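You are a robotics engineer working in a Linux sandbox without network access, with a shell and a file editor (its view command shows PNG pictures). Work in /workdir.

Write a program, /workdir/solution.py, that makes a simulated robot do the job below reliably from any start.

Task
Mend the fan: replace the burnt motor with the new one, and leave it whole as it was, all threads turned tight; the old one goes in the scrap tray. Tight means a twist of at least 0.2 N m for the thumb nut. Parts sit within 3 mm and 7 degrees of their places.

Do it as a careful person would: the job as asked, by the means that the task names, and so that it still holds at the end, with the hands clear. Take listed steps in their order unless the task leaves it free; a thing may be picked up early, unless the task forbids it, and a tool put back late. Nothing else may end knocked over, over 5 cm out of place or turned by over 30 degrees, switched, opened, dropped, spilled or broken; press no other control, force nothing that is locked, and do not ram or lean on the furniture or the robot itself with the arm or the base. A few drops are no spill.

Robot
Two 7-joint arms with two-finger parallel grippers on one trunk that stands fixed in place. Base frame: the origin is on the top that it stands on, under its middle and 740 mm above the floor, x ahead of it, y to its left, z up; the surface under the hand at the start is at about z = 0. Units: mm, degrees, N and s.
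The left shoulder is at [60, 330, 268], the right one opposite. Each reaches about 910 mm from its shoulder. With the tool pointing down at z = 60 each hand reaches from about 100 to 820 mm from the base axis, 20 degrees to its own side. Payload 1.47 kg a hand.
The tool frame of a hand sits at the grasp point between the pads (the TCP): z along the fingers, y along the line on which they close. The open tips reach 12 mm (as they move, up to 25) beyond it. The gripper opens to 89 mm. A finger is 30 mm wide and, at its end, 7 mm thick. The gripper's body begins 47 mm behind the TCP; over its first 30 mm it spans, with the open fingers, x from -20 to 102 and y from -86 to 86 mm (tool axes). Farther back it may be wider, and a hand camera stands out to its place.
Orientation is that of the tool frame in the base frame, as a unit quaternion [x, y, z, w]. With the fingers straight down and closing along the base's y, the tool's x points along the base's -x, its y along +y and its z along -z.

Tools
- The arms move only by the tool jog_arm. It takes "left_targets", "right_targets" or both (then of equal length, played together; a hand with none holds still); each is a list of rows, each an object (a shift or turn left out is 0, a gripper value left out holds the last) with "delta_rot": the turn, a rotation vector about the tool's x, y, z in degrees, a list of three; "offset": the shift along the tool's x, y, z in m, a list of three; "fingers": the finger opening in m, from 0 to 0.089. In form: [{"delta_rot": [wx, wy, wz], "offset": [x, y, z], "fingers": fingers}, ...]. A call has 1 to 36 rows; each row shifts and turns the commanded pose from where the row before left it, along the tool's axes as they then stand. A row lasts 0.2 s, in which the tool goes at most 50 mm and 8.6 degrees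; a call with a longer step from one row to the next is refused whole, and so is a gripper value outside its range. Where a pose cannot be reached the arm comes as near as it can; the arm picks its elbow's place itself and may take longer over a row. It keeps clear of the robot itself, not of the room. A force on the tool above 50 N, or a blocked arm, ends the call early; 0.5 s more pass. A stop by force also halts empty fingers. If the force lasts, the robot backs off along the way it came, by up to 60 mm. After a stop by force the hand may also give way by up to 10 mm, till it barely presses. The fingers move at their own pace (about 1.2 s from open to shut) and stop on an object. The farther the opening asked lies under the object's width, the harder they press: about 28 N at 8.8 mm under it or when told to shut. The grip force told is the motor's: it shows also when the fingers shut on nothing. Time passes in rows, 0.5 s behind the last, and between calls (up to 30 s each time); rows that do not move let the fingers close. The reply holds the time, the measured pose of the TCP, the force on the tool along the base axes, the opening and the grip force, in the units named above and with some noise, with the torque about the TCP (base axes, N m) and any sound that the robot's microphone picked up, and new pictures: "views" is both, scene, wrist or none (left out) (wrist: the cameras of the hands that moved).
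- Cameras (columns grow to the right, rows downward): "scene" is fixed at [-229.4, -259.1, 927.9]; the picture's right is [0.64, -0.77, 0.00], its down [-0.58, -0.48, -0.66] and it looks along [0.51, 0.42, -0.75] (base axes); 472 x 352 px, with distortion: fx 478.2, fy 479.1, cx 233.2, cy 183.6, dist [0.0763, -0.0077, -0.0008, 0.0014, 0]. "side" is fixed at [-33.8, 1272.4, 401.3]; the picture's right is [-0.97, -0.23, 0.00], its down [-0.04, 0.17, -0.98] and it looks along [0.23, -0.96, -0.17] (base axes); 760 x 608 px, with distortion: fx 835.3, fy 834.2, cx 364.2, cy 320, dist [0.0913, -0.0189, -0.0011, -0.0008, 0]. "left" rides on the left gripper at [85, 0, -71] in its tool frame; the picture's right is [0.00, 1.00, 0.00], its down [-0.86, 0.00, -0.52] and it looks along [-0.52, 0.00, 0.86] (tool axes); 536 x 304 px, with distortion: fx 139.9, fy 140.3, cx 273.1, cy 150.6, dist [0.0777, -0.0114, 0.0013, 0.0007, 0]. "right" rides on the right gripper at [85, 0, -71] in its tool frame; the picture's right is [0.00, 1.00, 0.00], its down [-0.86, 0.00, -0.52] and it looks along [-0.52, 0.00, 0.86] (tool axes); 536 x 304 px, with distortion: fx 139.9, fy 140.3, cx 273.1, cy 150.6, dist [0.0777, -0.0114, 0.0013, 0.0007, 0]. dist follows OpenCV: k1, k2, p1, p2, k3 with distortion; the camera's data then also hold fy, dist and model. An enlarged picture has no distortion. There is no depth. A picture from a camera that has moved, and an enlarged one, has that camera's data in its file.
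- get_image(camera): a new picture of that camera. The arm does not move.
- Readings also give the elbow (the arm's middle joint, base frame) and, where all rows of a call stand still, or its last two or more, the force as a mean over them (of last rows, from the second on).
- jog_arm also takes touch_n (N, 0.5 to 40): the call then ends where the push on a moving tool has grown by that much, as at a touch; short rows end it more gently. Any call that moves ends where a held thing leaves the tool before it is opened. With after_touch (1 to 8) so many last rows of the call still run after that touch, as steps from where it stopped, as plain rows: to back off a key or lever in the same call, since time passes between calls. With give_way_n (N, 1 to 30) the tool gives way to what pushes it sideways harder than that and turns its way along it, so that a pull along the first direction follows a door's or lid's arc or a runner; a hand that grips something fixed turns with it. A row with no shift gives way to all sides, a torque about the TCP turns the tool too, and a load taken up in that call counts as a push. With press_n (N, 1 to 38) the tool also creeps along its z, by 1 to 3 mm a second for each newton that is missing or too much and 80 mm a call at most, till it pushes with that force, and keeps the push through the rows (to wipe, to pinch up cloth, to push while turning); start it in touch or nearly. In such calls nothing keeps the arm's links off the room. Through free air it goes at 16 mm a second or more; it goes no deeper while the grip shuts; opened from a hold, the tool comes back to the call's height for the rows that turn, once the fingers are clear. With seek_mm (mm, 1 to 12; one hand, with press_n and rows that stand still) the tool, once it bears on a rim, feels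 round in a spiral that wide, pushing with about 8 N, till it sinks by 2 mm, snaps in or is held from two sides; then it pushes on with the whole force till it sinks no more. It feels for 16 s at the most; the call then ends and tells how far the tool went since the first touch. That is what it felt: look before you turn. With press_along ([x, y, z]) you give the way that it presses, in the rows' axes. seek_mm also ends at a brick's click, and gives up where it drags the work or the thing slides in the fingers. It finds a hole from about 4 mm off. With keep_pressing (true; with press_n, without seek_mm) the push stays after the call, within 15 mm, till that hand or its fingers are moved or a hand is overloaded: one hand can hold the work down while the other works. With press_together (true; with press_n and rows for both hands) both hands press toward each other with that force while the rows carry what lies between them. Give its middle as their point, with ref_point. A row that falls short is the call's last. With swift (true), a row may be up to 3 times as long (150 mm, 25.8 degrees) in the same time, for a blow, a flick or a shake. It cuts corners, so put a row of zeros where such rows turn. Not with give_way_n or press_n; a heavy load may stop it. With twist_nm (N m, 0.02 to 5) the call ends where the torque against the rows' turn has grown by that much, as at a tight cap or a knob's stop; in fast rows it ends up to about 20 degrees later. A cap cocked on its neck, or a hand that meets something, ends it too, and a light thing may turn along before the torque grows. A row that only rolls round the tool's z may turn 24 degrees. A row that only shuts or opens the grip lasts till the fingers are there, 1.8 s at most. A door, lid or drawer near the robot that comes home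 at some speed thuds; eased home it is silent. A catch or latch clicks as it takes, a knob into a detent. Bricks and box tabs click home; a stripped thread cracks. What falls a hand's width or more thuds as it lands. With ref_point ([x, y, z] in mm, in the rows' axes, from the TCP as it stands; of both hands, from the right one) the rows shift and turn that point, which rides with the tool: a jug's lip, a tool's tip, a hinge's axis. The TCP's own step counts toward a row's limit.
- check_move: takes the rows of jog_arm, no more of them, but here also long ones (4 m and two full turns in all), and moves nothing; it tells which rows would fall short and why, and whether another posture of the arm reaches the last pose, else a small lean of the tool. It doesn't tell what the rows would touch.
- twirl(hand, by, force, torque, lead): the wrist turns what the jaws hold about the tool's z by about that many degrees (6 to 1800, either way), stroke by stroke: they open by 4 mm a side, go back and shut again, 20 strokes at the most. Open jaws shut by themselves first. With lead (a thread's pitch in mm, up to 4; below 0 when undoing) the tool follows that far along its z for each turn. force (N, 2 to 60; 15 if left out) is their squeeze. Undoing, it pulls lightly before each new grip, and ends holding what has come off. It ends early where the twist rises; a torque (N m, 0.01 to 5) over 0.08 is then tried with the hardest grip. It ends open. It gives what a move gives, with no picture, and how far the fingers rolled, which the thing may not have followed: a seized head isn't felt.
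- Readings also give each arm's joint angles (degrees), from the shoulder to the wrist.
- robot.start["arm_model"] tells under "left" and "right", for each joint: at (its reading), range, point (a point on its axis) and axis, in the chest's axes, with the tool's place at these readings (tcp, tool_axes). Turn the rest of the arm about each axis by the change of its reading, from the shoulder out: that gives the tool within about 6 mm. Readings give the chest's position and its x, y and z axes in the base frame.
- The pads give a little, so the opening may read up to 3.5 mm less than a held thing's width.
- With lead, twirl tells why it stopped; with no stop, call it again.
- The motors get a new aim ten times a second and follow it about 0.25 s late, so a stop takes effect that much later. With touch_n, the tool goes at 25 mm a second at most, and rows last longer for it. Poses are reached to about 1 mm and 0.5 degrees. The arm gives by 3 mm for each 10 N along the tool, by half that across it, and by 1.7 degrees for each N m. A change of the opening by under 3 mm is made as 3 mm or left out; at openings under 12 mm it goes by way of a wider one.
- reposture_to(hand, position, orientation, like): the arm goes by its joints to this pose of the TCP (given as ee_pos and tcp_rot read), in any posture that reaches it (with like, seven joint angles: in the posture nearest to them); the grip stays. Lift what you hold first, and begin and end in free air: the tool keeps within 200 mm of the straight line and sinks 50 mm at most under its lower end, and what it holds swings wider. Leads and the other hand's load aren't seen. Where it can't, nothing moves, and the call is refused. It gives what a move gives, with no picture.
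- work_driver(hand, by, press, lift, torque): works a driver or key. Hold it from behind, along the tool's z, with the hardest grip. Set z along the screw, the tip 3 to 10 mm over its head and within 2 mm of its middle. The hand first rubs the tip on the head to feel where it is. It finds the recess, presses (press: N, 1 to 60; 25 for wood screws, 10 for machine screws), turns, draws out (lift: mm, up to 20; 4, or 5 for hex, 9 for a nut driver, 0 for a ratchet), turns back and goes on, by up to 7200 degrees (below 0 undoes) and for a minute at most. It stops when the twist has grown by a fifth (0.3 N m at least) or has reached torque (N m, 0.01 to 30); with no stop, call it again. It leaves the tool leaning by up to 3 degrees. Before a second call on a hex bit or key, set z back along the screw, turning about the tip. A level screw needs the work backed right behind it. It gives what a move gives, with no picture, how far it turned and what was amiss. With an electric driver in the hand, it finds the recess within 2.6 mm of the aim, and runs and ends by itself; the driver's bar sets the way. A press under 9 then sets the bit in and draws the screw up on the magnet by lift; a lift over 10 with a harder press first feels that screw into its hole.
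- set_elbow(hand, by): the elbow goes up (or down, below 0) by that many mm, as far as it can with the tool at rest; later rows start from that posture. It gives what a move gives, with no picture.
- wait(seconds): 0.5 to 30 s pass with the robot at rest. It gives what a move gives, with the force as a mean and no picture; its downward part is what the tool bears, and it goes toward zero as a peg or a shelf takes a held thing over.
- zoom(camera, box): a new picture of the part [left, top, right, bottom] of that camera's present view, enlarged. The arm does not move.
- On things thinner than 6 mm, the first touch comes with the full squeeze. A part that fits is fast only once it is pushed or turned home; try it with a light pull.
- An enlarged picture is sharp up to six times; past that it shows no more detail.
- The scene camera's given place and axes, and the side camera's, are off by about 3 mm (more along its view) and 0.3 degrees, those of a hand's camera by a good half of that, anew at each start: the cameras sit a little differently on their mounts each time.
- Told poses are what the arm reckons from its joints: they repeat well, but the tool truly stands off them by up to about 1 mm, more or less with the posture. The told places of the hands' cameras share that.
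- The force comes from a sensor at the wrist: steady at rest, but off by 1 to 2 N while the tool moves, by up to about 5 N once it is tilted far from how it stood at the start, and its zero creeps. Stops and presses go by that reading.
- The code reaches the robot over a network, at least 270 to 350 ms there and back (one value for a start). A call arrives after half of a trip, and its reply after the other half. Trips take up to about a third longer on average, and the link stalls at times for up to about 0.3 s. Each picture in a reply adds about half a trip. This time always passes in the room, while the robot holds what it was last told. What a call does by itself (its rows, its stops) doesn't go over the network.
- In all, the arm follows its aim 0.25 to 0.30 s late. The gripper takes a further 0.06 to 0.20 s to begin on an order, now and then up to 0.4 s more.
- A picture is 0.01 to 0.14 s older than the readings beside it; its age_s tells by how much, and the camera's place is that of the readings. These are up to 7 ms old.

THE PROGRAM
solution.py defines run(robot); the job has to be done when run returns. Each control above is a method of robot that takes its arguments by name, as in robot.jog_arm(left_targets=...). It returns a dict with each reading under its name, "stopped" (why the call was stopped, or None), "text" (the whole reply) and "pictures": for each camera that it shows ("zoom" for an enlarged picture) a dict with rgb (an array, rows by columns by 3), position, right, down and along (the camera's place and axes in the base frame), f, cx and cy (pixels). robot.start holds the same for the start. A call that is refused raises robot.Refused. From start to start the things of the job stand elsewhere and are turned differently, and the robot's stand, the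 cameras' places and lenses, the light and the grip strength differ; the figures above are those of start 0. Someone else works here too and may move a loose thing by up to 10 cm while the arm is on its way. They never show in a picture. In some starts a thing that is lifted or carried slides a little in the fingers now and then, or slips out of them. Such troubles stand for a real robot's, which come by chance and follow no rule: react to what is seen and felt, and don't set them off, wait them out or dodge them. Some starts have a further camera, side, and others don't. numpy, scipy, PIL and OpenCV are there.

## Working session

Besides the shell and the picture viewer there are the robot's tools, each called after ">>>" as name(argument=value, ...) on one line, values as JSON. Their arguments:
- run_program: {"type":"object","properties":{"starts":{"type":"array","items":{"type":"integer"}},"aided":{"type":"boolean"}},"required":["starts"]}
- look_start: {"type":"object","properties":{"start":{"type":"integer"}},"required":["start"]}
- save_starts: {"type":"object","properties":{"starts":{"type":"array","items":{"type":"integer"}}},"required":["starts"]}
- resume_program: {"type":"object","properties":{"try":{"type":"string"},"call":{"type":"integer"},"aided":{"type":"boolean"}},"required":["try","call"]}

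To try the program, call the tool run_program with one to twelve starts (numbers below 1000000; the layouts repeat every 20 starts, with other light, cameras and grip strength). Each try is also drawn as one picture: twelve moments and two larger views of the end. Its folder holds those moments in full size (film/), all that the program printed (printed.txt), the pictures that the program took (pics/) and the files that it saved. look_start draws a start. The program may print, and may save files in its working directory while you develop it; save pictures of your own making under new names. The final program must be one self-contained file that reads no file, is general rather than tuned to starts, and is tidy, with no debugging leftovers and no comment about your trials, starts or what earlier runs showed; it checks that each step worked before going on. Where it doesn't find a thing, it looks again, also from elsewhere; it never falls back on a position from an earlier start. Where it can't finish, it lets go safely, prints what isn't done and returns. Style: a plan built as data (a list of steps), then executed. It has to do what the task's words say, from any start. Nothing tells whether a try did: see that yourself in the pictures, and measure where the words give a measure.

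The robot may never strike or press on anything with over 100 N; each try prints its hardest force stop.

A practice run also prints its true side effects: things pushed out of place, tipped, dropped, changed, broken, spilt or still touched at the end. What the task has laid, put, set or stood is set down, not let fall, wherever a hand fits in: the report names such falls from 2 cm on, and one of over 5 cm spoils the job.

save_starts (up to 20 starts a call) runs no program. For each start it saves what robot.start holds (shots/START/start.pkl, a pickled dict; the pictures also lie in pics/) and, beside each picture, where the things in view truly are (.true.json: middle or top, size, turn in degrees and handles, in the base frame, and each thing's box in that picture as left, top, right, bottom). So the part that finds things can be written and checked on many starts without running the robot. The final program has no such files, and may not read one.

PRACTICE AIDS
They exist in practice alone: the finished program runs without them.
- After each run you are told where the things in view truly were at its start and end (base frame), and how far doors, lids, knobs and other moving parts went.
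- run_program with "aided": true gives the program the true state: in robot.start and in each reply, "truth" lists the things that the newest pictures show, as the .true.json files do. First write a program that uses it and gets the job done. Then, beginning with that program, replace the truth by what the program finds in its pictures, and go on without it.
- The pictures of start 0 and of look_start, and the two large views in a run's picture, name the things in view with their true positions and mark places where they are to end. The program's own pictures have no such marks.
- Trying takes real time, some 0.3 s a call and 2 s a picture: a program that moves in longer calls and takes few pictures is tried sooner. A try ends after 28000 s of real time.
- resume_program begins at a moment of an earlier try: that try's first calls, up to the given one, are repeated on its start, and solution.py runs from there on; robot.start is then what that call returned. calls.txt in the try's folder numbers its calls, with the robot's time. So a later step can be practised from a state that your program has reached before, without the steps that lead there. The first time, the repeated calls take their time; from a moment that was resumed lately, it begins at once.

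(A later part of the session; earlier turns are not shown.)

```bash
cd /workdir && cat dev/harness.py dev/base.py dev/at.py dev/exp.sh dev/dry.py dev/dryall.sh lg.sh dev/sub.py dev/x1.py
```

```text
# ===== development harness (not part of the final program) =====
import pickle as _pk, time as _tm, sys as _sys, os as _os
np.set_printoptions(precision=1, suppress=True, linewidth=220)
cv2.setNumThreads(1)
_log = open("log.txt", "w", buffering=1); _S = dict(n=0, truth={}, job=None, t0=_tm.time(), fits=[], pic=0)
def _say(*a): print(*a, file=_log)
def _p(p): return f"{p.t} y{p.yaw:.1f}" + (f" l{p.lean:.1f}" if p.lean > .3 else "")
_TN = {"frame": "fan frame", "tray": "scrap tray", "bridge": "motor bridge", "first nut": "thumb nut", "second nut": "thumb nut", "wheel": "fan wheel", "guard": "fan guard"}
def _vs(thing, pose):
    ts = _S["truth"].get(_TN.get(thing.name, thing.name))
    if not ts: return ""
    out = []
    for t in ts:
        off = {"new motor": (-14, 0, 0), "burnt motor": (-14, 0, 0), "fan wheel": (-0.6, 1.2, 0)}.get(t["name"], (0, 0, 0))
        tp = upright(*t["centre"][:2], t["foot_top_z"][0], t["yaw"] + 90) * Pose(off)
        out.append((np.linalg.norm(pose.t - tp.t), f" ERR {pose.t - tp.t} {wrap(pose.yaw - tp.yaw, max(thing.shape.period, 1)):.1f} tilt {t['tilt']}"))
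    return min(out)[1]
_call = Link.call
def _logged(self, control, **kw):
    try: r = _call(self, control, **kw)
    except Trouble as e:
        _S["n"] += 1; _say(f"  [{_S['n']}] REFUSED {control} {e}"); raise
    _S["n"] += 1
    if r.get("pictures") and r.get("truth") is not None:
        _S["truth"] = {}
        for t in r["truth"]: _S["truth"].setdefault(t["name"], []).append(t)
    if control in ("zoom", "get_image"):
        _S["pic"] = _S["n"]; return r
    if control == "check_move":
        if "every row" not in r["text"]: _say(f"  [{_S['n']}] check_move {r['text']}")
        return r
    side = kw.get("hand") or ("left" if "left_targets" in kw else "right")
    g = lambda k: np.array(self.readings[f"{side}_{k}"], float)
    R = Rotation.from_quat(g("tcp_rot")).as_matrix()
    rows = kw.get(side + "_targets", [])
    opts = {k: v for k, v in kw.items() if k not in (side + "_targets", "hand", "position", "orientation", "like")}
    if "like" in kw and np.abs(np.array(kw["like"]) - g("joint angles")).max() > 3: opts["LIKE"] = np.array(kw["like"]).round().astype(int).tolist()
    fing = [row["fingers"] for row in rows if "fingers" in row]
    extra = [l for l in r["text"].split("\n") if not l.startswith(("left_", "right_", "chest", "time_s", "head pan", "stopped in row", "stops so far")) and "joints allow" not in l]
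    _say(f"  [{_S['n']}] t={self.readings['time_s']:.0f} {side[0]} {control[:4]}{len(rows) or ''} {opts or ''}{fing or ''} p={g('ee_pos')} y{np.degrees(np.arctan2(R[1,0],R[0,0])):.0f} l{180-Pose(R=R).lean:.1f} F={g('contact_force')} w={g('grip_width')} g={g('gripper_force')} j={g('joint angles').round().astype(int)} {(r['stopped'] or '').replace('the force on the tool changed by as much as was asked', 'TOUCH').split('; the commanded')[0][:140]} {' | '.join(extra)[:160]}")
    return r
Link.call = _logged
_fit = fit
def fit(view, shape, guess, play, others=(), axes=np.eye(3)):
    pose, score = _fit(view, shape, guess, play, others, axes)
    job = _S["job"]; cands = [t for t in job.things.values() if t.shape is shape]
    thing = min(cands, key=lambda t: np.linalg.norm(t.pose.t - guess.t) if t.pose and t.place != "hand" else 0 if t.place == "hand" and guess.t[2] > 100 else 999)
    who = _sys._getframe(1).f_code.co_name
    _say(f"    fit {who} #{_S['pic']} {thing.name} s={score:.2f} like={likeness(view, shape, pose):.2f} {_p(pose)} d={(pose.t - guess.t) @ axes} {guess.turn_to(pose)}{_vs(thing, pose)}")
    names = {id(v): k for k, v in globals().items() if isinstance(v, Shape)}
    _S["fits"].append(dict(n=_S["pic"], who=who, shape=names[id(shape)], guess=(guess.t, guess.R), pose=(pose.t, pose.R), play=list(play), axes=axes, score=score,
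        others=[(names.get(id(s)), p.t, p.R) for s, p in others], camera=(view.camera.t, view.camera.R), fingers=[(s.boxes[1, 1].max(), p.t, p.R) for s, p in view.fingers], truth=_S["truth"]))
    return pose, score
_calibrate = calibrate
def calibrate(*a):
    m, p = _calibrate(*a); _say("    mount", m.round(2).tolist(), _p(p), _vs(_S["job"].frame, p)); return m, p
_search = Chart.search
def _searched(self, shape, *a, **k):
    r = _search(self, shape, *a, **k); _say("    search", [k for k, v in globals().items() if v is shape], [(round(s, 2), p.t[:2].round().tolist(), round(p.yaw)) for s, p in r]); return r
Chart.search = _searched
_carry_out = Job.carry_out
def _carried(self, step, names):
    _S["job"] = self
    _say(f"== {step.__name__} {names} call {_S['n']} real {_tm.time() - _S['t0']:.0f} cpu {_tm.process_time():.0f}")
    try: return _carry_out(self, step, names)
    finally:
        _pk.dump(_S["fits"], open("fits.pkl", "wb"))
        _pk.dump(dict(things={k: (t.pose and (t.pose.t, t.pose.R), t.seat and (t.seat.t, t.seat.R), t.place, t.tight) for k, t in self.things.items()},
                      mounts=[a.mount for a in self.arms], low=self.room.low, high=self.room.high), open(f"state_{_S['n']:04d}.pkl", "wb"))
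Job.carry_out = _carried
_print = print
def print(*a, **k):
    _print(*a, **k)
    if "file" not in k: _print("!!", *a, file=_log)
if globals().get("STEPS"): PLAN = PLAN[:STEPS]
import pickle, sys, glob, time, json, os
for f in sorted(glob.glob('/workdir/src/[a-f]_*.py')): exec(compile(open(f).read(), f, 'exec'))
np.set_printoptions(precision=2, suppress=True, linewidth=200)
_src=open('/workdir/dev/dims.py').read()
exec(_src[_src.index('def L(n)'):])
def start_of(s): return pickle.load(open(f'/workdir/shots/{s}/start.pkl','rb'))
def truth_of(s):
    out={}
    for f in glob.glob(f'/workdir/shots/{s}/pics/*.true.json'):
        d=json.load(open(f))
        for t in (d if isinstance(d,list) else d['things']): out.setdefault(t['name'],t)
    return out
def pics_of(run):
    """call number -> picture dict"""
    run='/workdir/runs/'+run
    calls=[int(l.split()[0]) for l in open(run+'/calls.txt') if l.split()[-1] in('zoom','get_image')]
    files=sorted((f for f in glob.glob(run+'/pics/*.png') if not os.path.basename(f).startswith('000')),key=lambda f:int(os.path.basename(f).split('_')[0]))
    if len(calls)!=len(files): print('pictures',len(calls),len(files))
    return dict(zip(calls,files))
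def pic(f):
    d=json.load(open(f[:-4]+'.json')); d['rgb']=cv2.imread(f)[:,:,::-1]; return d
def fits_of(run):
    P=pics_of(run); out=[]
    for r in pickle.load(open(f'/workdir/runs/{run}/fits.pkl','rb')):
        if r['who']=='calibrate' or r['n'] not in P: continue
        r['file']=P[r['n']]; r['run']=run; out.append(r)
    return out
def load_fit(r):
    v=View(pic(r['file']),fingers=[(gripper(round(2*o)) if 0 else gripper(round(r.get('opening',0))),Pose(t,R)) for o,t,R in r['fingers']]); v.camera=Pose(*r['camera']); v.eye=v.camera.t
    return v,globals()[r['shape']],Pose(*r['guess']),Pose(*r['pose']),[(globals()[s],Pose(t,R)) for s,t,R in r['others'] if s]
exec(open('/workdir/dev/base.py').read())
import re
def job_at(run,call,robot=None):
    s=int(run.split('start')[1])%20
    class R:
        class Refused(Exception): pass
        start=start_of(s)
    job=Job(robot or R()); rd=job.arms[0].link.readings
    for l in open(f'/workdir/runs/{run}/log.txt'):
        m=re.match(r'\s+\[(\d+)\] t=\d+ (.) .*p=\[(.*?)\].* w=(\S+) g=(\S+) j=\[(.*?)\]',l)
        if m and int(m[1])<=call:
            a=job.arms[m[2]=='r']; j=np.array(m[6].split(),float); p=a.tool_poses(j[None])[0]
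            rd.update({a.side+'_joint angles':j,a.side+'_ee_pos':np.array(m[3].split(),float),a.side+'_tcp_rot':Rotation.from_matrix(p.R).as_quat(),a.side+'_grip_width':float(m[4]),a.side+'_gripper_force':float(m[5])})
    f=[f for f in sorted(glob.glob(f'/workdir/runs/{run}/state_*.pkl')) if int(f[-8:-4])<=call][-1]; st=pickle.load(open(f,'rb'))
    for k,(p,seat,place,tight) in st['things'].items():
        t=job.things[k]; t.pose=p and Pose(*p); t.seat=seat and Pose(*seat); t.place=place
    job.room.low,job.room.high=st['low'],st['high']
    for a,m in zip(job.arms,st['mounts']): a.mount=m; a.aim=a.pose; a.resting=a.pose.t[2]>370; a.station=a.joints,a.pose; a.rest_posture=a.joints
    return job
#!/bin/bash
# usage: exp.sh FILE  -> solution.py = sources + arm model + FILE
cd /workdir
cat src/[a-f]_*.py > solution.py
python - >> solution.py <<'PY'
import pickle
s=pickle.load(open('/workdir/shots/0/start.pkl','rb'))
import json,numpy as np
print("false = False; _MODEL =", json.dumps(s['arm_model'],default=lambda a:np.asarray(a).tolist()))
print("_LENS =", json.dumps({k:{n:np.asarray(v).tolist() for n,v in s['pictures'][k].items() if n!='rgb'} for k in ('left','right')}))
print("_TOOLS =", json.dumps({k:[np.asarray(s[k+'_ee_pos']).tolist(),np.asarray(s[k+'_tcp_rot']).tolist()] for k in ('left','right')}))
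print('''
def resumed_job(robot):
    r = robot.wait(seconds=0.5)
    robot.start.update({k: v for k, v in r.items() if k != "pictures"}); robot.start["arm_model"] = _MODEL
    robot.start["pictures"] = {k: robot.get_image(camera=k)["pictures"][k] for k in ("left", "right")}
    return Job(robot)
''')
PY
cat dev/harness.py $1 >> solution.py
python -c "compile(open('solution.py').read(),'s','exec')"
import os; os.environ['OMP_NUM_THREADS']=os.environ['OPENBLAS_NUM_THREADS']='1'
exec(open('/workdir/dev/base.py').read())
V=int(os.environ.get('V',0)); JIT=int(os.environ.get('JIT',0))
class Fake:
    class Refused(Exception): pass
    def __init__(s,n):
        s.start=start_of(n); s.n=n; s.t=0; s.log=[]
    def reply(s,arm,j,pose,stopped=None,**kw):
        lim=np.minimum(j-arm.limits[:,0],arm.limits[:,1]-j).min()
        if lim<0: s.log.append(f'LIMIT {arm.side} {j.round()}')
        r={arm.side+'_joint angles':j,arm.side+'_ee_pos':pose.t,arm.side+'_tcp_rot':Rotation.from_matrix(pose.R).as_quat(),'stopped':stopped,'text':'heard'}
        r.update({arm.side+'_'+k:v for k,v in kw.items()}); return r
    def arm(s,side): return s.job.arms[side=='right']
    def reposture_to(s,hand,position,orientation,like):
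        a=s.arm(hand); p=Pose(position,Rotation.from_quat(orientation).as_matrix()); j,ok=a.solve(np.array([like]),p); s.t+=3
        if V>1: print('     swing',hand,p.t.round(),j[0].round())
        return s.reply(a,j[0],p)
    def check_move(s,**k): return {'text':'every row is in reach','stopped':None}
    def twirl(s,hand,by,**k):
        a=s.arm(hand); s.t+=165
        if by<0: return s.reply(a,a.joints,a.pose,'come off',grip_width=24.8,gripper_force=28)
        return s.reply(a,a.joints,a.pose.raised(-8),'twist',grip_width=37,gripper_force=0)
    def jog_arm(s,left_targets=None,right_targets=None,touch_n=None):
        a=s.arm('left' if left_targets else 'right'); p=a.pose; j=a.joints[None]; kw={}; stopped=None; s.t+=.8
        for row in left_targets or right_targets:
            s.t+=.2
            q=p*Pose(np.array(row.get('offset',[0,0,0]))*1000,spin(*row.get('delta_rot',[0,0,0])))
            if 'fingers' in row:
                w=row['fingers']*1000; part=s.part
                if w<20 and part is not None and a.pose.t[2]<150 and a.pose.lean>155: kw=dict(grip_width=part.handling.width,gripper_force=28)
                else: kw=dict(grip_width=w,gripper_force=0)
            if touch_n:
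                if a.load and q.t[2]<p.t[2]:
                    c=q*a.grip; seat=s.job.room.seat(a.load)
                    z=seat.t[2]+{NUT:8}.get(a.load.shape,0) if np.linalg.norm((c.t-seat.t)[:2])<5 else 4 if a.load.name=='burnt motor' else 0
                    if c.t[2]<z: stopped='as much as was asked'
                elif a.load and s.step=='snap_on' and np.linalg.norm((q*a.grip).t-s.job.room.seat(a.load).t)<5: stopped='as much as was asked'
                elif a.way_back and min(q([15,0,24])[2],q([-15,0,24])[2])<6: stopped='as much as was asked'
            if stopped: break
            p=q; j,ok=a.solve(j,p)
            if not ok[0]: s.log.append('UNREACHED')
        return s.reply(a,j[0],p,stopped,**kw)
Arm.push=lambda s,*a,**k: True
LAY=[(110,321,282,-164,503,170),(160,194,308,-5,427,118),(10,26,137,157,394,52),(-40,230,105,-1,481,-110),(110,351,236,178,511,83),(160,189,411,-147,436,35),(-40,176,150,-78,510,-62),(60,270,242,0,474,20),(10,228,210,-152,462,13),(60,323,91,-40,518,110),(60,251,367,78,459,63),(60,184,297,63,425,45),(60,311,303,70,472,20),(60,212,359,145,471,82),(-140,72,138,-161,435,-94),(60,245,206,-64,473,-67),(110,295,269,-140,518,142),(10,193,243,66,437,-81),(10,59,213,-141,493,-66),(-40,144,159,-75,398,3)]
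def setup(n):
    T=truth_of(n); P={'truth':list(T.values())}
    yf,mx,my,ma,lx,ly=LAY[n]
    poses={'frame':upright(180,yf),'leaflet':truth_pose(P,'leaflet'),'new motor':upright(mx,my,0,ma+90)*Pose([-14,0,0])}
    poses['tray']=upright(240,yf-360)
    if JIT:
        rng=np.random.default_rng(n+1000*JIT)
        for _ in range(200):
            a=rng.uniform(0,6.3); p=upright(*(poses['new motor'].t[:2]+rng.uniform(30,100)*np.array([np.cos(a),np.sin(a)])),0,rng.uniform(0,360))
            if p.t[0]>0 and gap([(NEW_MOTOR,p)],[(FRAME,poses['frame']),(LEAFLET,poses['leaflet']),(MAST,Pose()),(COLUMNS,Pose())],40)>=30: poses['new motor']=p; break
    return poses,yf
def dry(n):
    poses,yf=setup(n); robot=Fake(n); job=Job(robot); robot.job=job; room=job.room; F=job.finder
    def survey(missing):
        for arm in room.arms: room.rest(arm)
        room.low[1]=min(room.low[1],yf-640); room.high=np.maximum(room.high,[625,yf+655])
        for t in missing: room.note(t,poses[t.name])
    F.survey=survey; F.check=lambda *a: None; F.check_grip=lambda a: None; F.sits=lambda *a: True
    class C:
        lookup=Chart.lookup; low=np.array([-100,-800]); cell=3; grid=np.stack(np.meshgrid(np.arange(-100,700,3.),np.arange(-800,900,3.),indexing='ij'),-1)
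        def layer(s,*a):
            g=s.grid; m=((g[...,0]>-65)&(g[...,0]<625)&(g[...,1]>yf-640)&(g[...,1]<yf+655)).astype(np.uint8)
            for sh,p in [(job.things[k].shape,p) for k,p in poses.items()]+[(MAST,Pose())]:
                cv2.fillConvexPoly(m,cv2.convexHull(np.int32((p(sh.points)[:,:2]-[-100,-800])/3)[:,::-1].copy()),0)
            for y in (-330,330): cv2.circle(m,((y+800)//3,160//3),25,0,-1)
            return m
    F.chart=C(); F.watch=lambda a: None
    global fit,calibrate
    fit=lambda v,sh,g,*a,**k:(g,.9); calibrate=lambda v,sh,p:(np.zeros(6),p); Arm.look=lambda *a,**k:None
    out=[]; t0=time.time(); bh=room.best_hold
    def best_hold(part):
        a,w,fl=bh(part); out.append(f'hold:{a.side[0]}{"F"*fl}({w[0].t[0]:.0f},{w[0].t[1]:.0f},{np.degrees(np.arctan2(w[0].R[1,0],w[0].R[0,0])):.0f},{180-w[0].lean:.0f})'); return a,w,fl
    room.best_hold=best_hold
    for step,*names in PLAN:
        robot.step=step.__name__; robot.part=job.things[names[0]] if names and job.things[names[0]].handling else None
        t1=time.time()
        try: job.carry_out(step,names)
        except Trouble as e: out.append(f'FAIL {step.__name__} {names} {e}'); break
        if robot.part and job.working and step is not Job.note_yaw:
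            a=job.working[0]; p=robot.part
            out.append(f"{p.name.split()[0][:4]}:{a.side[0]}{'F' if a.flipped else ''}"+(f"({p.pose.t[0]:.0f},{p.pose.t[1]:.0f})" if p.place!='fan' else ''))
        if V: print('  ',step.__name__,names,out[-1:],round(time.time()-t1,1))
    print(n,f'yf={yf:.0f} motor={poses["new motor"].t[:2].round()} sim={robot.t:.0f} cpu={time.time()-t0:.0f}',' '.join(out),sorted(set(robot.log))[:4],flush=True)
if __name__=='__main__':
    for n in map(int,sys.argv[1:]): dry(n)
(timeout 550 python dev/dry.py 0 1 2 3 4 5 6 7 8 9 > /tmp/a.txt 2>&1 &  timeout 550 python dev/dry.py 10 11 12 13 14 15 16 17 18 19 > /tmp/b.txt 2>&1; wait); cat /tmp/a.txt /tmp/b.txt | uniq -c
#!/bin/bash
# usage: lg.sh RUN FROMCALL TOCALL [width]
awk -v a=$2 -v b=$3 '{ if (match($0,/^  \[[0-9]+\]/)) n=substr($0,4,RLENGTH-4)+0; if (n>=a && n<=b) print }' /workdir/runs/$1/log.txt | sed -e 's/  */ /g' -e 's/\[ /[/g' -e 's/ \]/]/g' -e "s/{'touch_n': /{T/" -e 's/ tilt 0$//' -e 's/stopped in row \([0-9]*\) ([a-z]* hand):/@\1/' | cut -c1-${4:-200}
def sub(f,a,b,n=1):
    f='/workdir/'+(f if '/' in f else __import__('glob').glob('/workdir/src/'+f+'_*.py')[0][9:])
    s=open(f).read(); assert s.count(a)==n,(f,a,s.count(a)); open(f,'w').write(s.replace(a,b))
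import re
def run(robot):
    job = resumed_job(robot); _S["job"] = job; a, b = job.arms; out = []
    g = hand_down([300, -60, 260], 0); js = a.postures(g, False); a.swing(g, js[np.abs(js[:, 2]).argmin()])
    def probe(arm, start, step, n=33):
        p = arm.pose; mid = Pose([start.t[0], start.t[1], max(start.t[2], 200)], start.R)
        rows = [{"offset": (x.inverse(y.t) / 1000).tolist(), "delta_rot": x.turn_to(y).tolist()} for x, y in ((arm.aim, mid), (mid, start))]
        rows += [{"offset": (step @ start.R / 1000).tolist()}] * n
        t = robot.check_move(**{arm.side + "_targets": rows})["text"]
        m = re.search(r"\(row (\d+): (.*?);", t)
        out.append(dict(side=arm.side, start=(start.t, start.R), step=step, text=t, other=job.room.other(arm).joints, joints=arm.joints, opening=arm.opening))
        return (int(m[1]) - 2, m[2]) if m else (None, "")
    for j1 in (None, 0):
        if j1 is not None:
            g = hand_down([430, -330, 380], 0); js = b.postures(g, False); b.swing(g, js[np.abs(js[:, 2]).argmin()])
            g = hand_down([300, 60, 260], 0); a.move(g)
        _print("other", b.joints)
        for z, turn in ((205, 0), (140, 0), (80, 0), (20, 0), (300, 0), (205, -90), (205, -179)) if j1 is None else ((205, 0), (80, 0)):
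            line = []
            for bearing in (15, 30, 45, 60, 75, 90, 105):
                d = upright(yaw=bearing)([1, 0, 0]); r0 = 290
                k, why = probe(a, hand_down([*(b.shoulder + d * r0)[:2], z], bearing + turn), -6 * d)
                line.append(f"{r0 - 6 * k if k is not None else 0}{'' if 'other arm' in why else '(' + why[-12:] + ')'}")
            _print(z, turn, *line)
    _pk.dump(out, open("probes.pkl", "wb"))
```

```bash
cd /workdir && ./lg.sh 021_start0 215 350 210
```

```text
 [217] t=864 r jog_5 p=[261.5 -250.9 85.] y-0 l19.9 F=[0.1 0.7 -3.7] w=46.0 g=27.4 j=[16 -20 0 161 7 58 12] 
 [218] t=866 r jog_7 {T4} p=[261.8 -251.5 52.9] y-0 l19.9 F=[0.1 0.3 -3.5] w=46.0 g=27.2 j=[16 -13 0 163 7 50 11] 
 [219] t=869 r jog_13 {T2.5} p=[261.9 -251.8 41.7] y-0 l19.9 F=[0.1 0.6 -3.5] w=46.0 g=28.0 j=[16 -11 1 163 8 47 10] @11 TOUCH 
 [220] t=871 r jog_2 [0.058] p=[262. -251.7 41.8] y-0 l19.9 F=[0.1 0.5 -0.5] w=57.7 g=0.0 j=[16 -11 1 163 8 47 10] 
 [221] t=873 r jog_5 {T12} p=[262.3 -251.3 53.3] y-0 l19.8 F=[0.2 0.6 -0.8] w=57.7 g=0.1 j=[16 -13 1 162 7 50 11] 
 [222] t=875 r jog_8 p=[262. -251.4 204.4] y-0 l19.8 F=[0.4 0.4 -0.4] w=57.7 g=0.0 j=[15 -33 1 149 6 83 14] 
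== put_in ['new motor'] call 222 real 1426 cpu 21
 [223] t=879 r repo {'LIKE': [41, 5, 0, 104, 3, 81, -13]} p=[399.2 -18.7 262.2] y54 l10.0 F=[0. 0.3 -0.1] w=57.7 g=0.1 j=[35 5 6 104 2 81 -12] 
 [224] t=882 r repo p=[321. 283.1 205.8] y107 l0.1 F=[-0.2 -0.3 -0.3] w=57.7 g=0.2 j=[66 43 2 58 -1 78 -39] 
 fit confirm #225 new motor s=0.88 like=0.94 [318.3 295. 0.] y-74.0 d=[2.2 -1.3 0.] [0. 0. -0.7] ERR [1.2 -0.4 0.] 0.0
 [226] t=885 r jog_3 p=[321.6 281.7 125.6] y106 l0.2 F=[0.1 -0.1 -0.1] w=57.7 g=0.0 j=[66 45 2 69 -2 66 -38] 
 fit confirm #227 new motor s=0.86 like=0.82 [318.9 294.6 0.] y-74.2 d=[0.6 -0.4 0.] [0. 0. -0.3] ERR [1.8 -0.8 0.] -0.2
 [229] t=887 r jog_1 p=[322.7 281.5 114.1] y106 l0.2 F=[-0.2 -0.2 -0.1] w=57.7 g=0.0 j=[66 46 2 70 -2 65 -38] 
 [230] t=888 r jog_1 p=[322.9 281.3 112.7] y106 l0.3 F=[0.1 0. -0.4] w=57.7 g=0.1 j=[65 46 2 69 -2 66 -38] 
 [231] t=893 r jog_19 {T6} p=[322.6 281.1 38.5] y106 l0.3 F=[0.1 -0.2 -0.2] w=57.7 g=0.1 j=[65 52 2 72 -2 57 -38] 
 [232] t=894 r jog_1 p=[322.6 281.1 38.7] y106 l0.3 F=[0.1 -0.3 -0.3] w=57.7 g=0.1 j=[65 52 2 72 -2 57 -38] 
 [233] t=896 r jog_2 [0.0] p=[322.3 281. 38.7] y106 l0.3 F=[0.3 0.3 -0.2] w=46.0 g=28.0 j=[65 52 2 72 -2 57 -38] 
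 [234] t=898 r jog_5 {T12} p=[322.5 280.6 49.8] y106 l0.3 F=[0.1 -0.1 -3.3] w=46.0 g=27.0 j=[65 50 2 72 -2 58 -38] 
 [235] t=901 r jog_8 p=[322.6 280.7 205.] y106 l0.2 F=[-0.1 -0.1 -3.3] w=46.0 g=27.9 j=[64 43 4 59 -3 78 -38] 
 [236] t=904 r repo {'LIKE': [73, 0, 0, 121, 0, 59, -107]} p=[193.1 110.1 205.3] y-180 l0.2 F=[0.2 -0.1 -3.5] w=46.0 g=27.4 j=[68 0 5 122 0 59 -107] 
 fit confirm #237 frame s=0.97 like=0.63 [179.3 110.4 0.] y0.4 d=[-0.3 0.4 0.] [-0. -0. -0.] ERR [1.3 0.4 0.] 0.4
 fit check_grip #238 new motor s=0.83 like=0.24 [181.5 111.5 167.2] y0.7 l0.4 d=[-2.3 1.4 -0.1] [0.1 -0.2 0.2] ERR [2.5 0.5 0.2] 0.7
 fit check_grip #238 new motor s=0.71 like=0.20 [177.8 111.4 166.5] y-0.5 l7.4 d=[1.3 1.3 0.6] [-0.1 7.5 -0.9] ERR [-1.2 0.4 -0.5] -0.5
 [240] t=907 r jog_4 p=[191.5 108.7 67.2] y-180 l0.1 F=[-0.3 -0.2 -3.2] w=46.0 g=27.3 j=[71 13 2 131 -1 37 -106] 
 [241] t=908 r jog_1 p=[190.7 109.8 65.4] y-180 l0.7 F=[0.2 -0.1 -3.] w=46.0 g=27.8 j=[71 13 3 130 0 37 -107] 
 [242] t=910 r jog_1 p=[191.4 108.6 66.1] y180 l0.1 F=[-0.2 -0.1 -3.2] w=46.0 g=27.6 j=[71 13 2 131 -1 37 -106] 
 [243] t=913 r jog_13 {T4} p=[191.6 109.1 49.] y180 l0.0 F=[0.7 0.1 -3.4] w=46.0 g=28.1 j=[71 15 3 131 -1 34 -106] @12 TOUCH 
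 [244] t=916 r jog_5 {T12} p=[191.4 108.4 60.7] y180 l0.1 F=[0.3 -0.1 -3.4] w=46.0 g=27.7 j=[70 14 3 131 -1 36 -106] 
 [245] t=918 r jog_8 p=[190.7 107.9 204.4] y180 l0.2 F=[0.1 -0.3 -3.3] w=46.0 g=27.5 j=[69 -1 5 122 0 59 -107] 
 fit confirm #246 frame s=0.96 like=0.61 [178.3 110.2 0.] y0.2 d=[-1. -0.2 0.] [-0. -0. -0.2] ERR [0.3 1.2 0.] 0.2
 fit check_grip #247 new motor s=0.85 like=0.22 [177.6 109.4 166.4] y-0.3 d=[1.3 0. 0.] [-0. 0.1 -0.3] ERR [1.6 1.4 1.4] -0.3
 fit check_grip #247 new motor s=0.89 like=0.21 [176.8 109.4 166.9] y-0.5 l0.6 d=[2.2 0.1 -0.6] [0.3 0.6 -0.4] ERR [0.8 1.4 1.9] -0.5
 [249] t=922 r jog_4 p=[191.4 108.5 65.1] y-180 l0.1 F=[0. -0.3 -3.3] w=46.0 g=27.6 j=[67 13 6 131 -2 36 -106] 
 [250] t=923 r jog_1 p=[191.5 108.2 66.1] y-180 l0.0 F=[0.2 -0.3 -3.1] w=46.0 g=27.5 j=[67 13 6 131 -2 36 -106] 
 [251] t=927 r jog_13 {T4} p=[191.3 108.7 44.9] y-180 l0.3 F=[1. 0.7 -2.5] w=46.0 g=27.5 j=[71 16 3 131 -2 33 -106] @13 TOUCH 
 [252] t=929 r jog_2 [0.058] p=[191.4 108.7 44.8] y-180 l0.3 F=[0.4 -0.3 -0.1] w=57.7 g=0.1 j=[70 16 3 131 -1 34 -106] 
 [253] t=931 r jog_5 {T12} p=[191.6 108.5 57.] y-180 l0.3 F=[0.3 -0.3 -0.4] w=57.7 g=0.1 j=[70 14 3 131 -1 35 -106] 
 [254] t=933 r jog_8 p=[191.7 108.5 203.9] y-180 l0.3 F=[0.1 -0.4 -0.2] w=57.7 g=0.1 j=[68 -1 5 122 0 59 -107] 
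 fit confirm #255 frame s=0.97 like=0.94 [178.1 109.8 0.] y0.2 d=[-0.2 -0.4 0.] [0. 0. 0.] ERR [1.1 0.8 0.] 0.2
 fit sits #256 new motor s=0.90 like=0.00 [175.9 109.7 11.4] y0.3 l2.9 d=[-2.2 -0.2 5.4] [-0. 2.9 0.1] ERR [-0.1 0.7 5.4] 0.3
!! the new motor does not sit in its place
== put_in ['grommet'] call 256 real 1498 cpu 23
 [257] t=940 r repo p=[319.7 178.1 204.8] y0 l0.3 F=[0. -0.1 0.2] w=57.7 g=0.1 j=[64 20 -2 94 0 65 62] 
 [258] t=942 r jog_2 [0.0368] p=[320.1 177.5 204.6] y0 l0.0 F=[0. -0.2 -0.4] w=36.4 g=0.0 j=[64 20 -2 95 1 65 62] 
 fit confirm #259 grommet s=0.89 like=0.98 [320. 177.9 0.] y0.1 d=[-0.1 -0.1 0.] [0. 0. 0.] ERR [-0. -0.1 0.] 0.1
 [260] t=944 r jog_3 p=[320.2 177.8 125.6] y0 l0.1 F=[0.6 0. -0.4] w=36.4 g=0.0 j=[64 25 -1 101 1 54 62] 
 fit confirm #261 grommet s=0.89 like=1.00 [319.8 177.8 0.] y0.1 d=[-0.2 -0.1 0.] [0. 0. 0.] ERR [-0.2 -0.2 0.] 0.1
 [263] t=946 r jog_2 p=[319.9 178.1 51.3] y0 l0.0 F=[0.2 -0.1 -0.4] w=36.4 g=0.0 j=[64 32 -1 104 1 44 62] 
 [264] t=949 r jog_7 {T6} p=[319.8 177.7 26.7] y0 l0.0 F=[0.2 -0.3 -0.4] w=36.4 g=0.1 j=[64 35 -1 104 1 41 62] 
 [265] t=950 r jog_1 p=[319.8 177.6 26.9] y0 l0.1 F=[0.2 -0.1 -0.2] w=36.4 g=0.1 j=[64 35 -1 104 1 41 62] 
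 [266] t=952 r jog_2 [0.019] p=[319.9 177.7 27.2] y0 l0.0 F=[0. -0.1 0.4] w=20.0 g=3.8 j=[64 35 -1 104 1 41 62] 
 [267] t=953 r jog_4 {T12} p=[320.2 177.6 39.1] y0 l0.1 F=[-0.1 -0.2 -0.3] w=20.0 g=4.1 j=[64 33 -1 104 0 43 62] 
 [268] t=956 r jog_9 p=[319.9 177.3 205.5] y0 l0.0 F=[-0.2 0.3 -0.3] w=20.0 g=3.4 j=[63 20 0 94 0 65 63] 
 [269] t=958 r repo {'LIKE': [75, -1, 0, 122, 0, 59, 75]} p=[178. 109.6 204.9] y0 l0.2 F=[-0.1 -0.3 -0.6] w=20.0 g=3.3 j=[69 -2 6 123 0 59 75] 
 fit confirm #270 frame s=0.96 like=0.94 [178. 109.1 0.] y0.2 d=[-0.1 -0.8 0.] [0. 0. 0.] ERR [1. 0.1 0.] 0.2
 fit check_grip #271 grommet s=0.37 like=0.18 [177.6 109.6 178.] y0.2 d=[-0.5 0. -0.] [-0. 0.1 -0.] ERR [-0.4 -0.4 -0.] 0.2
 fit check_grip #271 grommet s=0.41 like=0.11 [177.8 109.2 179.3] y0.2 l2.3 d=[-0.2 0.5 -1.3] [0. 2.4 0.] ERR [-0.2 -0.8 1.3] 0.2
 [273] t=961 r jog_2 p=[178.5 109.1 127.1] y0 l0.0 F=[0.2 0. 0.1] w=20.0 g=3.6 j=[68 5 7 129 -1 46 75] 
 [274] t=968 r jog_33 {T4} p=[178.5 109.4 71.1] y0 l0.0 F=[-0.2 -0.4 0.5] w=24.7 g=15.6 j=[73 12 2 131 -1 37 75] @30 TOUCH 
 [275] t=970 r jog_5 {T12} p=[178.3 108.9 83.9] y0 l0.1 F=[-0.1 -0.2 -0.3] w=24.7 g=16.2 j=[72 10 2 131 -1 39 75] 
 [276] t=972 r jog_7 p=[178.5 109.1 205.9] y0 l0.1 F=[0.3 -0.2 -0.4] w=24.7 g=15.8 j=[71 -2 4 122 0 59 75] 
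 fit confirm #277 frame s=0.95 like=0.94 [178. 109. 0.] y0.2 d=[-0. -0. 0.] [0. 0. 0.] ERR [1. 0. 0.] 0.2
 fit check_grip #278 grommet s=0.66 like=0.34 [178.6 108.5 178.8] y0.1 d=[0.6 0.7 0.1] [-0. -0.1 -0.] ERR [0.6 -0.5 0.8] 0.1 tilt 1
 fit check_grip #278 grommet s=0.68 like=0.39 [177.6 108.5 177.5] y0.1 l0.7 d=[-0.4 0.6 1.5] [0.1 -0.7 0.] ERR [-0.4 -0.5 -0.5] 0.1 tilt 1
 [280] t=976 r jog_2 p=[177.7 109.5 127.5] y0 l0.1 F=[0.4 -0.2 0.2] w=24.7 g=15.7 j=[71 5 4 129 0 46 75] 
 [281] t=983 r jog_33 {T4} p=[177.8 109.3 70.3] y0 l0.0 F=[0.1 -0.4 -0.4] w=24.7 g=14.9 j=[70 12 5 131 -2 37 76] @31 TOUCH 
 [282] t=985 r jog_5 {T12} p=[177.6 109. 82.5] y0 l0.1 F=[0.1 -0.4 -0.3] w=24.7 g=16.1 j=[70 10 5 131 -1 39 76] 
 [283] t=987 r jog_7 p=[177.8 109.3 204.9] y0 l0.1 F=[0.1 -0.3 -0.4] w=24.7 g=16.4 j=[69 -2 6 122 0 59 75] 
 fit confirm #284 frame s=0.95 like=0.94 [178. 109.1 0.] y0.2 d=[0. 0.1 0.] [0. 0. 0.] ERR [1. 0.1 0.] 0.2
 fit check_grip #285 grommet s=0.71 like=0.30 [177.4 108.9 177.7] y0.1 d=[-0.5 -0.2 0.1] [0. -0.2 -0.] ERR [-0.6 -0.1 -0.3] 0.1 tilt 2
 fit check_grip #285 grommet s=0.69 like=0.29 [177.1 108.8 177.4] y0.1 d=[-0.8 -0.2 0.4] [-0. -0.2 0.] ERR [-0.9 -0.2 -0.6] 0.1 tilt 2
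 [287] t=990 r jog_2 p=[179.6 109.9 127.6] y0 l0.1 F=[0.1 -0.2 0.] w=24.7 g=15.8 j=[68 5 7 129 -1 46 75] 
 [288] t=998 r jog_33 {T4} p=[179.3 109.7 71.6] y0 l0.0 F=[0.1 -0.5 0.3] w=24.7 g=15.2 j=[68 12 7 131 -2 37 76] @30 TOUCH 
 [289] t=999 r jog_5 {T12} p=[179.4 109.2 83.5] y0 l0.1 F=[0.1 -0.3 -0.5] w=24.7 g=16.1 j=[68 10 7 131 -2 39 76] 
 [290] t=1002 r jog_7 p=[179.9 108.8 205.6] y0 l0.1 F=[0.1 -0.4 -0.3] w=24.7 g=15.6 j=[66 -2 8 122 0 59 74] 
 fit confirm #291 frame s=0.96 like=0.93 [178. 109.1 0.] y0.3 d=[0. -0. 0.] [0. 0. 0.] ERR [1. 0.1 0.] 0.3
 fit check_grip #292 grommet s=0.69 like=0.37 [179.5 108.2 178.3] y0.1 d=[0. 0.2 0.2] [0. 0. -0.] ERR [-0.5 -0.8 0.3] 0.1 tilt 2
 fit check_grip #292 grommet s=0.67 like=0.40 [179. 108.2 177.8] y0.1 d=[-0.4 0.2 0.7] [0.1 0.2 -0.] ERR [-1. -0.8 -0.2] 0.1 tilt 2
 [294] t=1005 r jog_2 p=[178. 109.1 128.4] y1 l0.4 F=[-0.2 -0.3 -0.3] w=24.7 g=15.9 j=[66 5 9 129 -1 47 75] 
 [295] t=1006 r jog_1 p=[177.1 109.9 126.6] y0 l0.2 F=[0. -0.2 -0.5] w=24.7 g=15.7 j=[66 5 9 129 -1 46 76] 
 [296] t=1007 r jog_1 p=[177.3 110.2 127.8] y0 l0.4 F=[0. -0.3 -0.7] w=24.7 g=15.9 j=[66 5 9 128 -1 47 75] 
 [297] t=1015 r jog_33 {T4} p=[177.5 110.1 70.6] y0 l0.4 F=[0.1 -0.2 -0.4] w=24.7 g=15.7 j=[66 12 9 131 -3 38 77] @31 TOUCH 
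 [298] t=1017 r jog_5 {T12} p=[177.5 109.6 83.] y0 l0.4 F=[0. -0.3 -0.7] w=24.7 g=15.1 j=[66 10 9 131 -2 39 76] 
 [299] t=1019 r jog_7 p=[177.6 108.9 205.4] y0 l0.4 F=[0.1 -0.3 -0.3] w=24.7 g=15.4 j=[64 -1 10 122 1 59 74] 
 fit confirm #300 frame s=0.96 like=0.94 [178.1 109.1 0.] y0.2 d=[0.1 -0. 0.] [-0. -0. -0.] ERR [1.1 0.1 0.] 0.2
 fit check_grip #301 grommet s=0.67 like=0.34 [177. 108.5 178.] y0.1 d=[-0. -0.3 0.1] [-0. -0.1 0.] ERR [-0. -0.5 -0.] 0.1 tilt 2
 fit check_grip #301 grommet s=0.66 like=0.35 [176.7 108.4 177.7] y0.1 l0.3 d=[-0.3 -0.3 0.4] [-0.1 -0.1 0.] ERR [-0.3 -0.6 -0.3] 0.1 tilt 2
 [303] t=1022 r jog_2 p=[178.6 110. 127.9] y0 l0.5 F=[0. 0.3 -0.6] w=24.7 g=15.4 j=[64 5 11 129 -1 46 75] 
 [304] t=1030 r jog_33 {T4} p=[178.4 109.9 70.1] y0 l0.5 F=[-0.1 -0.4 -0.3] w=24.7 g=15.0 j=[64 12 11 131 -3 37 76] @31 TOUCH 
 [305] t=1032 r jog_5 {T12} p=[178.3 109.9 82.9] y0 l0.5 F=[0.2 -0.3 -0.4] w=24.7 g=15.7 j=[64 10 11 131 -2 39 76] 
 [306] t=1034 r jog_7 p=[178.6 109.9 205.3] y0 l0.5 F=[0.2 -0.2 -0.5] w=24.7 g=16.0 j=[62 -1 12 122 1 59 74] 
 fit confirm #307 frame s=0.96 like=0.93 [178. 109.3 0.] y0.3 d=[-0.1 0.2 0.] [0. 0. 0.] ERR [1. 0.3 0.] 0.3
 fit check_grip #308 grommet s=0.67 like=0.33 [177.9 109.7 177.8] y0.3 l0.4 d=[-0. 0.1 0.1] [0. 0.2 0.] ERR [-0.1 -0.3 -0.2] 0.3 tilt 2
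 fit check_grip #308 grommet s=0.66 like=0.33 [177.7 109.7 177.6] y0.3 l0.6 d=[-0.2 0.1 0.3] [-0. 0.4 0.] ERR [-0.3 -0.3 -0.4] 0.3 tilt 2
 [310] t=1037 r jog_2 p=[178.6 109.5 127.1] y0 l0.4 F=[-0.3 -0.5 -1.] w=24.7 g=15.2 j=[62 6 13 128 -2 47 76] 
 [311] t=1038 r jog_1 p=[178.8 108.2 128.7] y0 l0.4 F=[0.2 -0.3 -0.7] w=24.7 g=15.8 j=[62 5 13 129 -1 46 75] 
 [312] t=1040 r jog_1 p=[179.3 108.6 127.1] y0 l0.3 F=[0.2 -0.4 -0.3] w=24.7 g=15.8 j=[62 5 13 129 -2 46 76] 
 [313] t=1047 r jog_33 {T4} p=[178.3 109.3 69.6] y0 l0.2 F=[0.1 -0.3 -0.3] w=24.7 g=15.4 j=[62 12 13 131 -5 37 78] @31 TOUCH 
 [314] t=1049 r jog_5 {T12} p=[178. 108.6 82.3] y0 l0.2 F=[-0.1 -0.4 -0.3] w=24.7 g=16.1 j=[62 10 13 131 -4 39 78] 
 [315] t=1051 r jog_7 p=[179.4 108.7 205.9] y0 l0.3 F=[0.1 -0.1 -0.4] w=24.7 g=15.4 j=[61 -2 14 122 0 59 74] 
!! Beginning a step again: the grommet does not go into its place
 [316] t=1052 r repo {'LIKE': [75, -1, 0, 122, 0, 59, 75]} p=[178.4 109.4 205.4] y0 l0.2 F=[0.1 -0.3 -0.3] w=24.7 g=15.9 j=[61 -1 14 122 0 59 74] 
 fit confirm #317 frame s=0.95 like=0.93 [178.2 108.9 0.] y0.2 d=[0.1 -0.4 0.] [-0. -0. -0.] ERR [1.2 -0.1 0.] 0.2
 fit check_grip #318 grommet s=0.64 like=0.47 [178. 108.7 177.9] y0.5 d=[0. 0.2 0.] [0. 0.5 0.] ERR [0. -1.3 -0.1] 0.5 tilt 2
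 fit check_grip #318 grommet s=0.63 like=0.48 [177.9 108.8 177.8] y0.5 l0.6 d=[-0.1 0.2 0.] [0.1 0.9 -0.] ERR [-0.1 -1.2 -0.2] 0.5 tilt 2
 [320] t=1056 r jog_2 p=[178.2 109.8 127.7] y0 l0.5 F=[-0.2 -0.2 -0.5] w=24.7 g=16.0 j=[60 5 15 129 -2 46 77] 
 [321] t=1063 r jog_33 {T4} p=[178.6 109.5 69.7] y0 l0.5 F=[0. -0.4 -0.3] w=24.7 g=15.7 j=[61 12 14 131 -6 37 79] @31 TOUCH 
 [322] t=1065 r jog_5 {T12} p=[178.6 109.1 82.] y0 l0.5 F=[0.2 -0.4 -0.3] w=24.7 g=16.0 j=[61 11 14 131 -5 39 78] 
 [323] t=1067 r jog_7 p=[178. 109.3 205.7] y0 l0.5 F=[0.1 -0.2 -0.3] w=24.7 g=15.8 j=[59 -2 16 122 0 59 75] 
 fit confirm #324 frame s=0.95 like=0.94 [178.2 109. 0.] y0.2 d=[-0. 0.1 0.] [0. 0. 0.] ERR [1.2 0. 0.] 0.2
 fit check_grip #325 grommet s=0.70 like=0.44 [177.9 108.6 178.] y0.2 l0.7 d=[0.1 -0. 0.1] [0. 0.7 -0.] ERR [-0.1 -0.4 0.] 0.2 tilt 3
 fit check_grip #325 grommet s=0.71 like=0.41 [177.5 108.6 177.7] y0.2 l1.3 d=[-0.3 -0.1 0.4] [0.1 1.3 0.] ERR [-0.5 -0.4 -0.3] 0.2 tilt 3
 [327] t=1070 r jog_2 p=[178.1 109.8 128.3] y0 l1.2 F=[0. -0.4 -0.1] w=24.7 g=15.5 j=[59 5 16 129 -4 46 78] 
 [328] t=1078 r jog_33 {T4} p=[179. 109.8 70.4] y0 l1.2 F=[0. -0.4 -0.5] w=24.7 g=15.3 j=[59 12 16 132 -7 36 80] @31 TOUCH 
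 [329] t=1080 r jog_5 {T12} p=[178.9 109.8 82.6] y0 l1.2 F=[0. -0.5 -0.3] w=24.7 g=16.1 j=[59 10 16 131 -6 38 80] 
 [330] t=1082 r jog_7 p=[179.4 109.9 205.6] y0 l1.2 F=[0. -0.2 -0.4] w=24.7 g=15.5 j=[58 -2 17 123 -1 58 75] 
 fit confirm #331 frame s=0.95 like=0.94 [178. 109. 0.] y0.2 d=[-0.2 -0. 0.] [-0. -0. -0.] ERR [1. 0. 0.] 0.2
 fit check_grip #332 grommet s=0.67 like=0.47 [179.1 109.3 177.9] y0.3 l0.9 d=[-0.5 0.1 0.1] [0. 0.9 -0.] ERR [-0.9 -0.7 -0.1] 0.3 tilt 3
 fit check_grip #332 grommet s=0.67 like=0.49 [178.8 109.3 177.6] y0.4 l1.7 d=[-0.8 0.1 0.3] [0.1 1.6 0.] ERR [-1.2 -0.7 -0.4] 0.4 tilt 3
 [334] t=1085 r jog_2 p=[179.2 109.9 128.1] y0 l2.1 F=[-0.2 -0.5 -0.2] w=24.7 g=16.3 j=[58 5 18 129 -5 46 79] 
 [335] t=1092 r jog_33 {T4} p=[178.1 110. 70.] y0 l2.1 F=[0. -0.3 -0.1] w=24.7 g=16.2 j=[58 12 17 132 -9 37 82] @31 TOUCH 
 [336] t=1094 r jog_5 {T12} p=[177.9 109.9 82.1] y0 l2.1 F=[-0.2 -0.5 -0.4] w=24.7 g=15.7 j=[58 11 18 131 -8 38 82] 
 [337] t=1097 r jog_7 p=[178. 109.6 205.3] y0 l2.1 F=[0.1 -0.5 -0.5] w=24.7 g=16.4 j=[57 -2 19 123 -2 58 76] 
 fit confirm #338 frame s=0.95 like=0.94 [178. 108.9 0.] y0.2 d=[0. -0.1 0.] [0. 0. 0.] ERR [1. -0.1 0.] 0.2
 fit check_grip #339 grommet s=0.63 like=0.51 [177.8 109.2 177.7] y0.2 l0.7 d=[-0.3 -0.4 -0.1] [0. 0.7 -0.] ERR [-1.2 -0.8 -0.3] 0.2 tilt 3
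 fit check_grip #339 grommet s=0.67 like=0.46 [178.4 109.2 178.6] y0.2 l1.4 d=[0.2 -0.4 -1.] [-0. 1.4 -0.] ERR [-0.6 -0.8 0.6] 0.2 tilt 3
 [341] t=1100 r jog_2 p=[176. 109.3 127.6] y0 l2.8 F=[0.1 -0.5 -0.6] w=24.7 g=16.0 j=[57 5 20 130 -6 45 80] 
 [342] t=1101 r jog_1 p=[177.7 109.3 127.9] y0 l3.1 F=[0. -0.5 -0.1] w=24.7 g=15.8 j=[57 5 20 129 -7 46 81] 
 [343] t=1102 r jog_1 p=[176.3 109.4 128.] y0 l2.9 F=[0. -0.2 -0.1] w=24.7 g=15.8 j=[57 5 20 130 -6 45 80] 
 [344] t=1110 r jog_33 {T4} p=[176.6 109.2 65.4] y0 l2.9 F=[0.1 -0.6 0.] w=24.7 g=15.8 j=[57 13 18 132 -12 36 85] @33 TOUCH 
 [345] t=1112 r jog_2 [0.0368] p=[176.6 109.3 65.3] y0 l2.9 F=[0. -0.3 -0.4] w=36.4 g=0.3 j=[57 13 18 132 -12 36 85] 
 [346] t=1113 r jog_5 {T12} p=[176.5 109.4 77.5] y0 l2.9 F=[-0.1 -0.4 -0.4] w=36.4 g=0.0 j=[57 11 19 132 -10 37 84] 
 [347] t=1116 r jog_7 p=[176.4 108.4 204.7] y0 l2.9 F=[0.1 -0.5 -0.5] w=36.4 g=0.0 j=[56 -2 21 124 -2 58 77] 
 fit confirm #348 frame s=0.95 like=0.94 [178. 109.2 0.] y0.2 d=[-0. 0.3 0.] [-0. -0. -0.] ERR [1. 0.2 0.] 0.2
 fit sits #349 grommet s=0.89 like=0.00 [178.3 109.3 39.6] y0.2 l0.8 d=[0.3 0.1 1.5] [0.2 -0.8 0.] ERR [1.3 0.3 1.6] 0.2
== put_in ['bridge'] call 349 real 1776 cpu 27
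 [350] t=1119 r repo p=[341.1 -53.6 205.] y-45 l0.1 F=[0.1 -0.2 -0.7] w=36.4 g=0.0 j=[43 -13 1 135 0 58 89] 
```

```bash
cd /workdir && ls runs; for r in 021_start9 021_start16 021_start17; do echo "#### $r"; grep -n "^==\|^!!" runs/$r/log.txt | cut -c1-150 | tail -32; done
```

```text
002_start19
003_start19
004_start16
005_start16
006_start0
007_start16
008_start16
009_start16
010_start16
011_start16
012_start16
013_start16
014_start16
015_start16
016_start16
017_start16
018_start14
018_start18
018_start2
018_start5
019_start0
019_start1
019_start14
019_start16
019_start17
019_start19
019_start2
019_start5
020_start0
020_start14
021_start0
021_start1
021_start14
021_start16
021_start17
021_start18
021_start19
021_start2
021_start5
021_start9
022_start14
023_start14
024_start14
#### 021_start9
152:!! Beginning a step again: reposture_to was refused: it found no way there; nothing moved
154:!! Beginning a step again: reposture_to was refused: it found no way there; nothing moved
156:!! Beginning a step again: reposture_to was refused: it found no way there; nothing moved
166:== take_off ['bridge'] call 146 real 1071 cpu 14
178:!! Beginning a step again: reposture_to was refused: it found no way there; nothing moved
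180:!! Beginning a step again: reposture_to was refused: it found no way there; nothing moved
189:== take_off ['grommet'] call 170 real 1127 cpu 15
201:!! Beginning a step again: reposture_to was refused: it found no way there; nothing moved
203:!! Beginning a step again: reposture_to was refused: it found no way there; nothing moved
205:!! Beginning a step again: reposture_to was refused: it found no way there; nothing moved
207:!! Beginning a step again: reposture_to was refused: it found no way there; nothing moved
209:!! Beginning a step again: reposture_to was refused: it found no way there; nothing moved
211:!! Beginning a step again: reposture_to was refused: it found no way there; nothing moved
220:== scrap ['burnt motor'] call 198 real 1188 cpu 17
243:== put_in ['new motor'] call 222 real 1251 cpu 20
307:!! Beginning a step again: the new motor does not go into its place
360:!! Beginning a step again: the new motor does not go into its place
410:!! Beginning a step again: the new motor does not go into its place
463:!! Beginning a step again: the new motor does not go into its place
499:== put_in ['grommet'] call 474 real 1817 cpu 33
557:!! Beginning a step again: the grommet does not go into its place
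584:== put_in ['bridge'] call 558 real 2043 cpu 36
607:== screw_on ['first nut'] call 581 real 2095 cpu 38
633:== screw_on ['second nut'] call 607 real 2382 cpu 39
647:!! Beginning a step again: reposture_to was refused: it found no way there; nothing moved
649:!! Beginning a step again: reposture_to was refused: it found no way there; nothing moved
651:!! Beginning a step again: reposture_to was refused: it found no way there; nothing moved
653:!! Beginning a step again: reposture_to was refused: it found no way there; nothing moved
655:!! Beginning a step again: reposture_to was refused: it found no way there; nothing moved
657:!! Beginning a step again: reposture_to was refused: it found no way there; nothing moved
659:!! Giving up: reposture_to was refused: it found no way there; nothing moved
670:!! Not done: screw on second nut; put in wheel; snap on guard; clear hands
#### 021_start16
1:== survey ['leaflet', 'tray', 'frame', 'new motor'] call 0 real 0 cpu 0
13:== calibrate ['frame'] call 9 real 17 cpu 2
31:== take_off ['guard'] call 24 real 48 cpu 4
66:== note_yaw ['wheel'] call 62 real 188 cpu 8
77:== take_off ['wheel'] call 67 real 202 cpu 9
96:== note_layout ['burnt motor', 'bridge', 'first nut', 'second nut'] call 89 real 248 cpu 10
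115:== unscrew ['first nut'] call 92 real 253 cpu 11
135:== unscrew ['second nut'] call 115 real 667 cpu 12
155:== take_off ['bridge'] call 138 real 1036 cpu 13
174:== take_off ['grommet'] call 160 real 1086 cpu 13
193:== scrap ['burnt motor'] call 182 real 1134 cpu 14
213:== put_in ['new motor'] call 203 real 1182 cpu 16
276:!! Beginning a step again: the new motor does not go into its place
306:== put_in ['grommet'] call 295 real 1384 cpu 21
318:!! Beginning a step again: the grommet slipped out of the fingers
379:!! Beginning a step again: the grommet is not to be found
395:!! Beginning a step again: the grommet lies askew in the fingers
401:!! Beginning a step again: the grommet slipped out of the fingers
464:!! Beginning a step again: the grommet is not to be found
465:!! Beginning a step again: no hand can get at the grommet
466:!! Giving up: no hand can get at the grommet
469:!! Not done: put in grommet; put in bridge; screw on first nut; screw on second nut; put in wheel; snap on guard; clear hands
#### 021_start17
1:== survey ['leaflet', 'tray', 'frame', 'new motor'] call 0 real 0 cpu 1
13:== calibrate ['frame'] call 9 real 16 cpu 2
30:== take_off ['guard'] call 23 real 42 cpu 4
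65:== note_yaw ['wheel'] call 61 real 179 cpu 9
74:== take_off ['wheel'] call 64 real 185 cpu 10
93:== note_layout ['burnt motor', 'bridge', 'first nut', 'second nut'] call 86 real 234 cpu 10
112:== unscrew ['first nut'] call 89 real 239 cpu 11
133:== unscrew ['second nut'] call 113 real 810 cpu 12
153:== take_off ['bridge'] call 136 real 1198 cpu 13
174:== take_off ['grommet'] call 160 real 1253 cpu 14
195:== scrap ['burnt motor'] call 184 real 1315 cpu 15
207:!! Beginning a step again: reposture_to was refused: it found no way there; nothing moved
216:== put_in ['new motor'] call 205 real 1380 cpu 22
267:== put_in ['grommet'] call 256 real 1488 cpu 25
282:!! Beginning a step again: the grommet slipped out of the fingers
348:!! Beginning a step again: the grommet is not to be found
413:!! Beginning a step again: the grommet is not to be found
421:!! Beginning a step again: the grommet has been moved
434:!! Beginning a step again: the grommet slipped out of the fingers
502:!! Beginning a step again: the grommet is not to be found
570:!! Giving up: the grommet is not to be found
573:!! Not done: put in grommet; put in bridge; screw on first nut; screw on second nut; put in wheel; snap on guard; clear hands
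```

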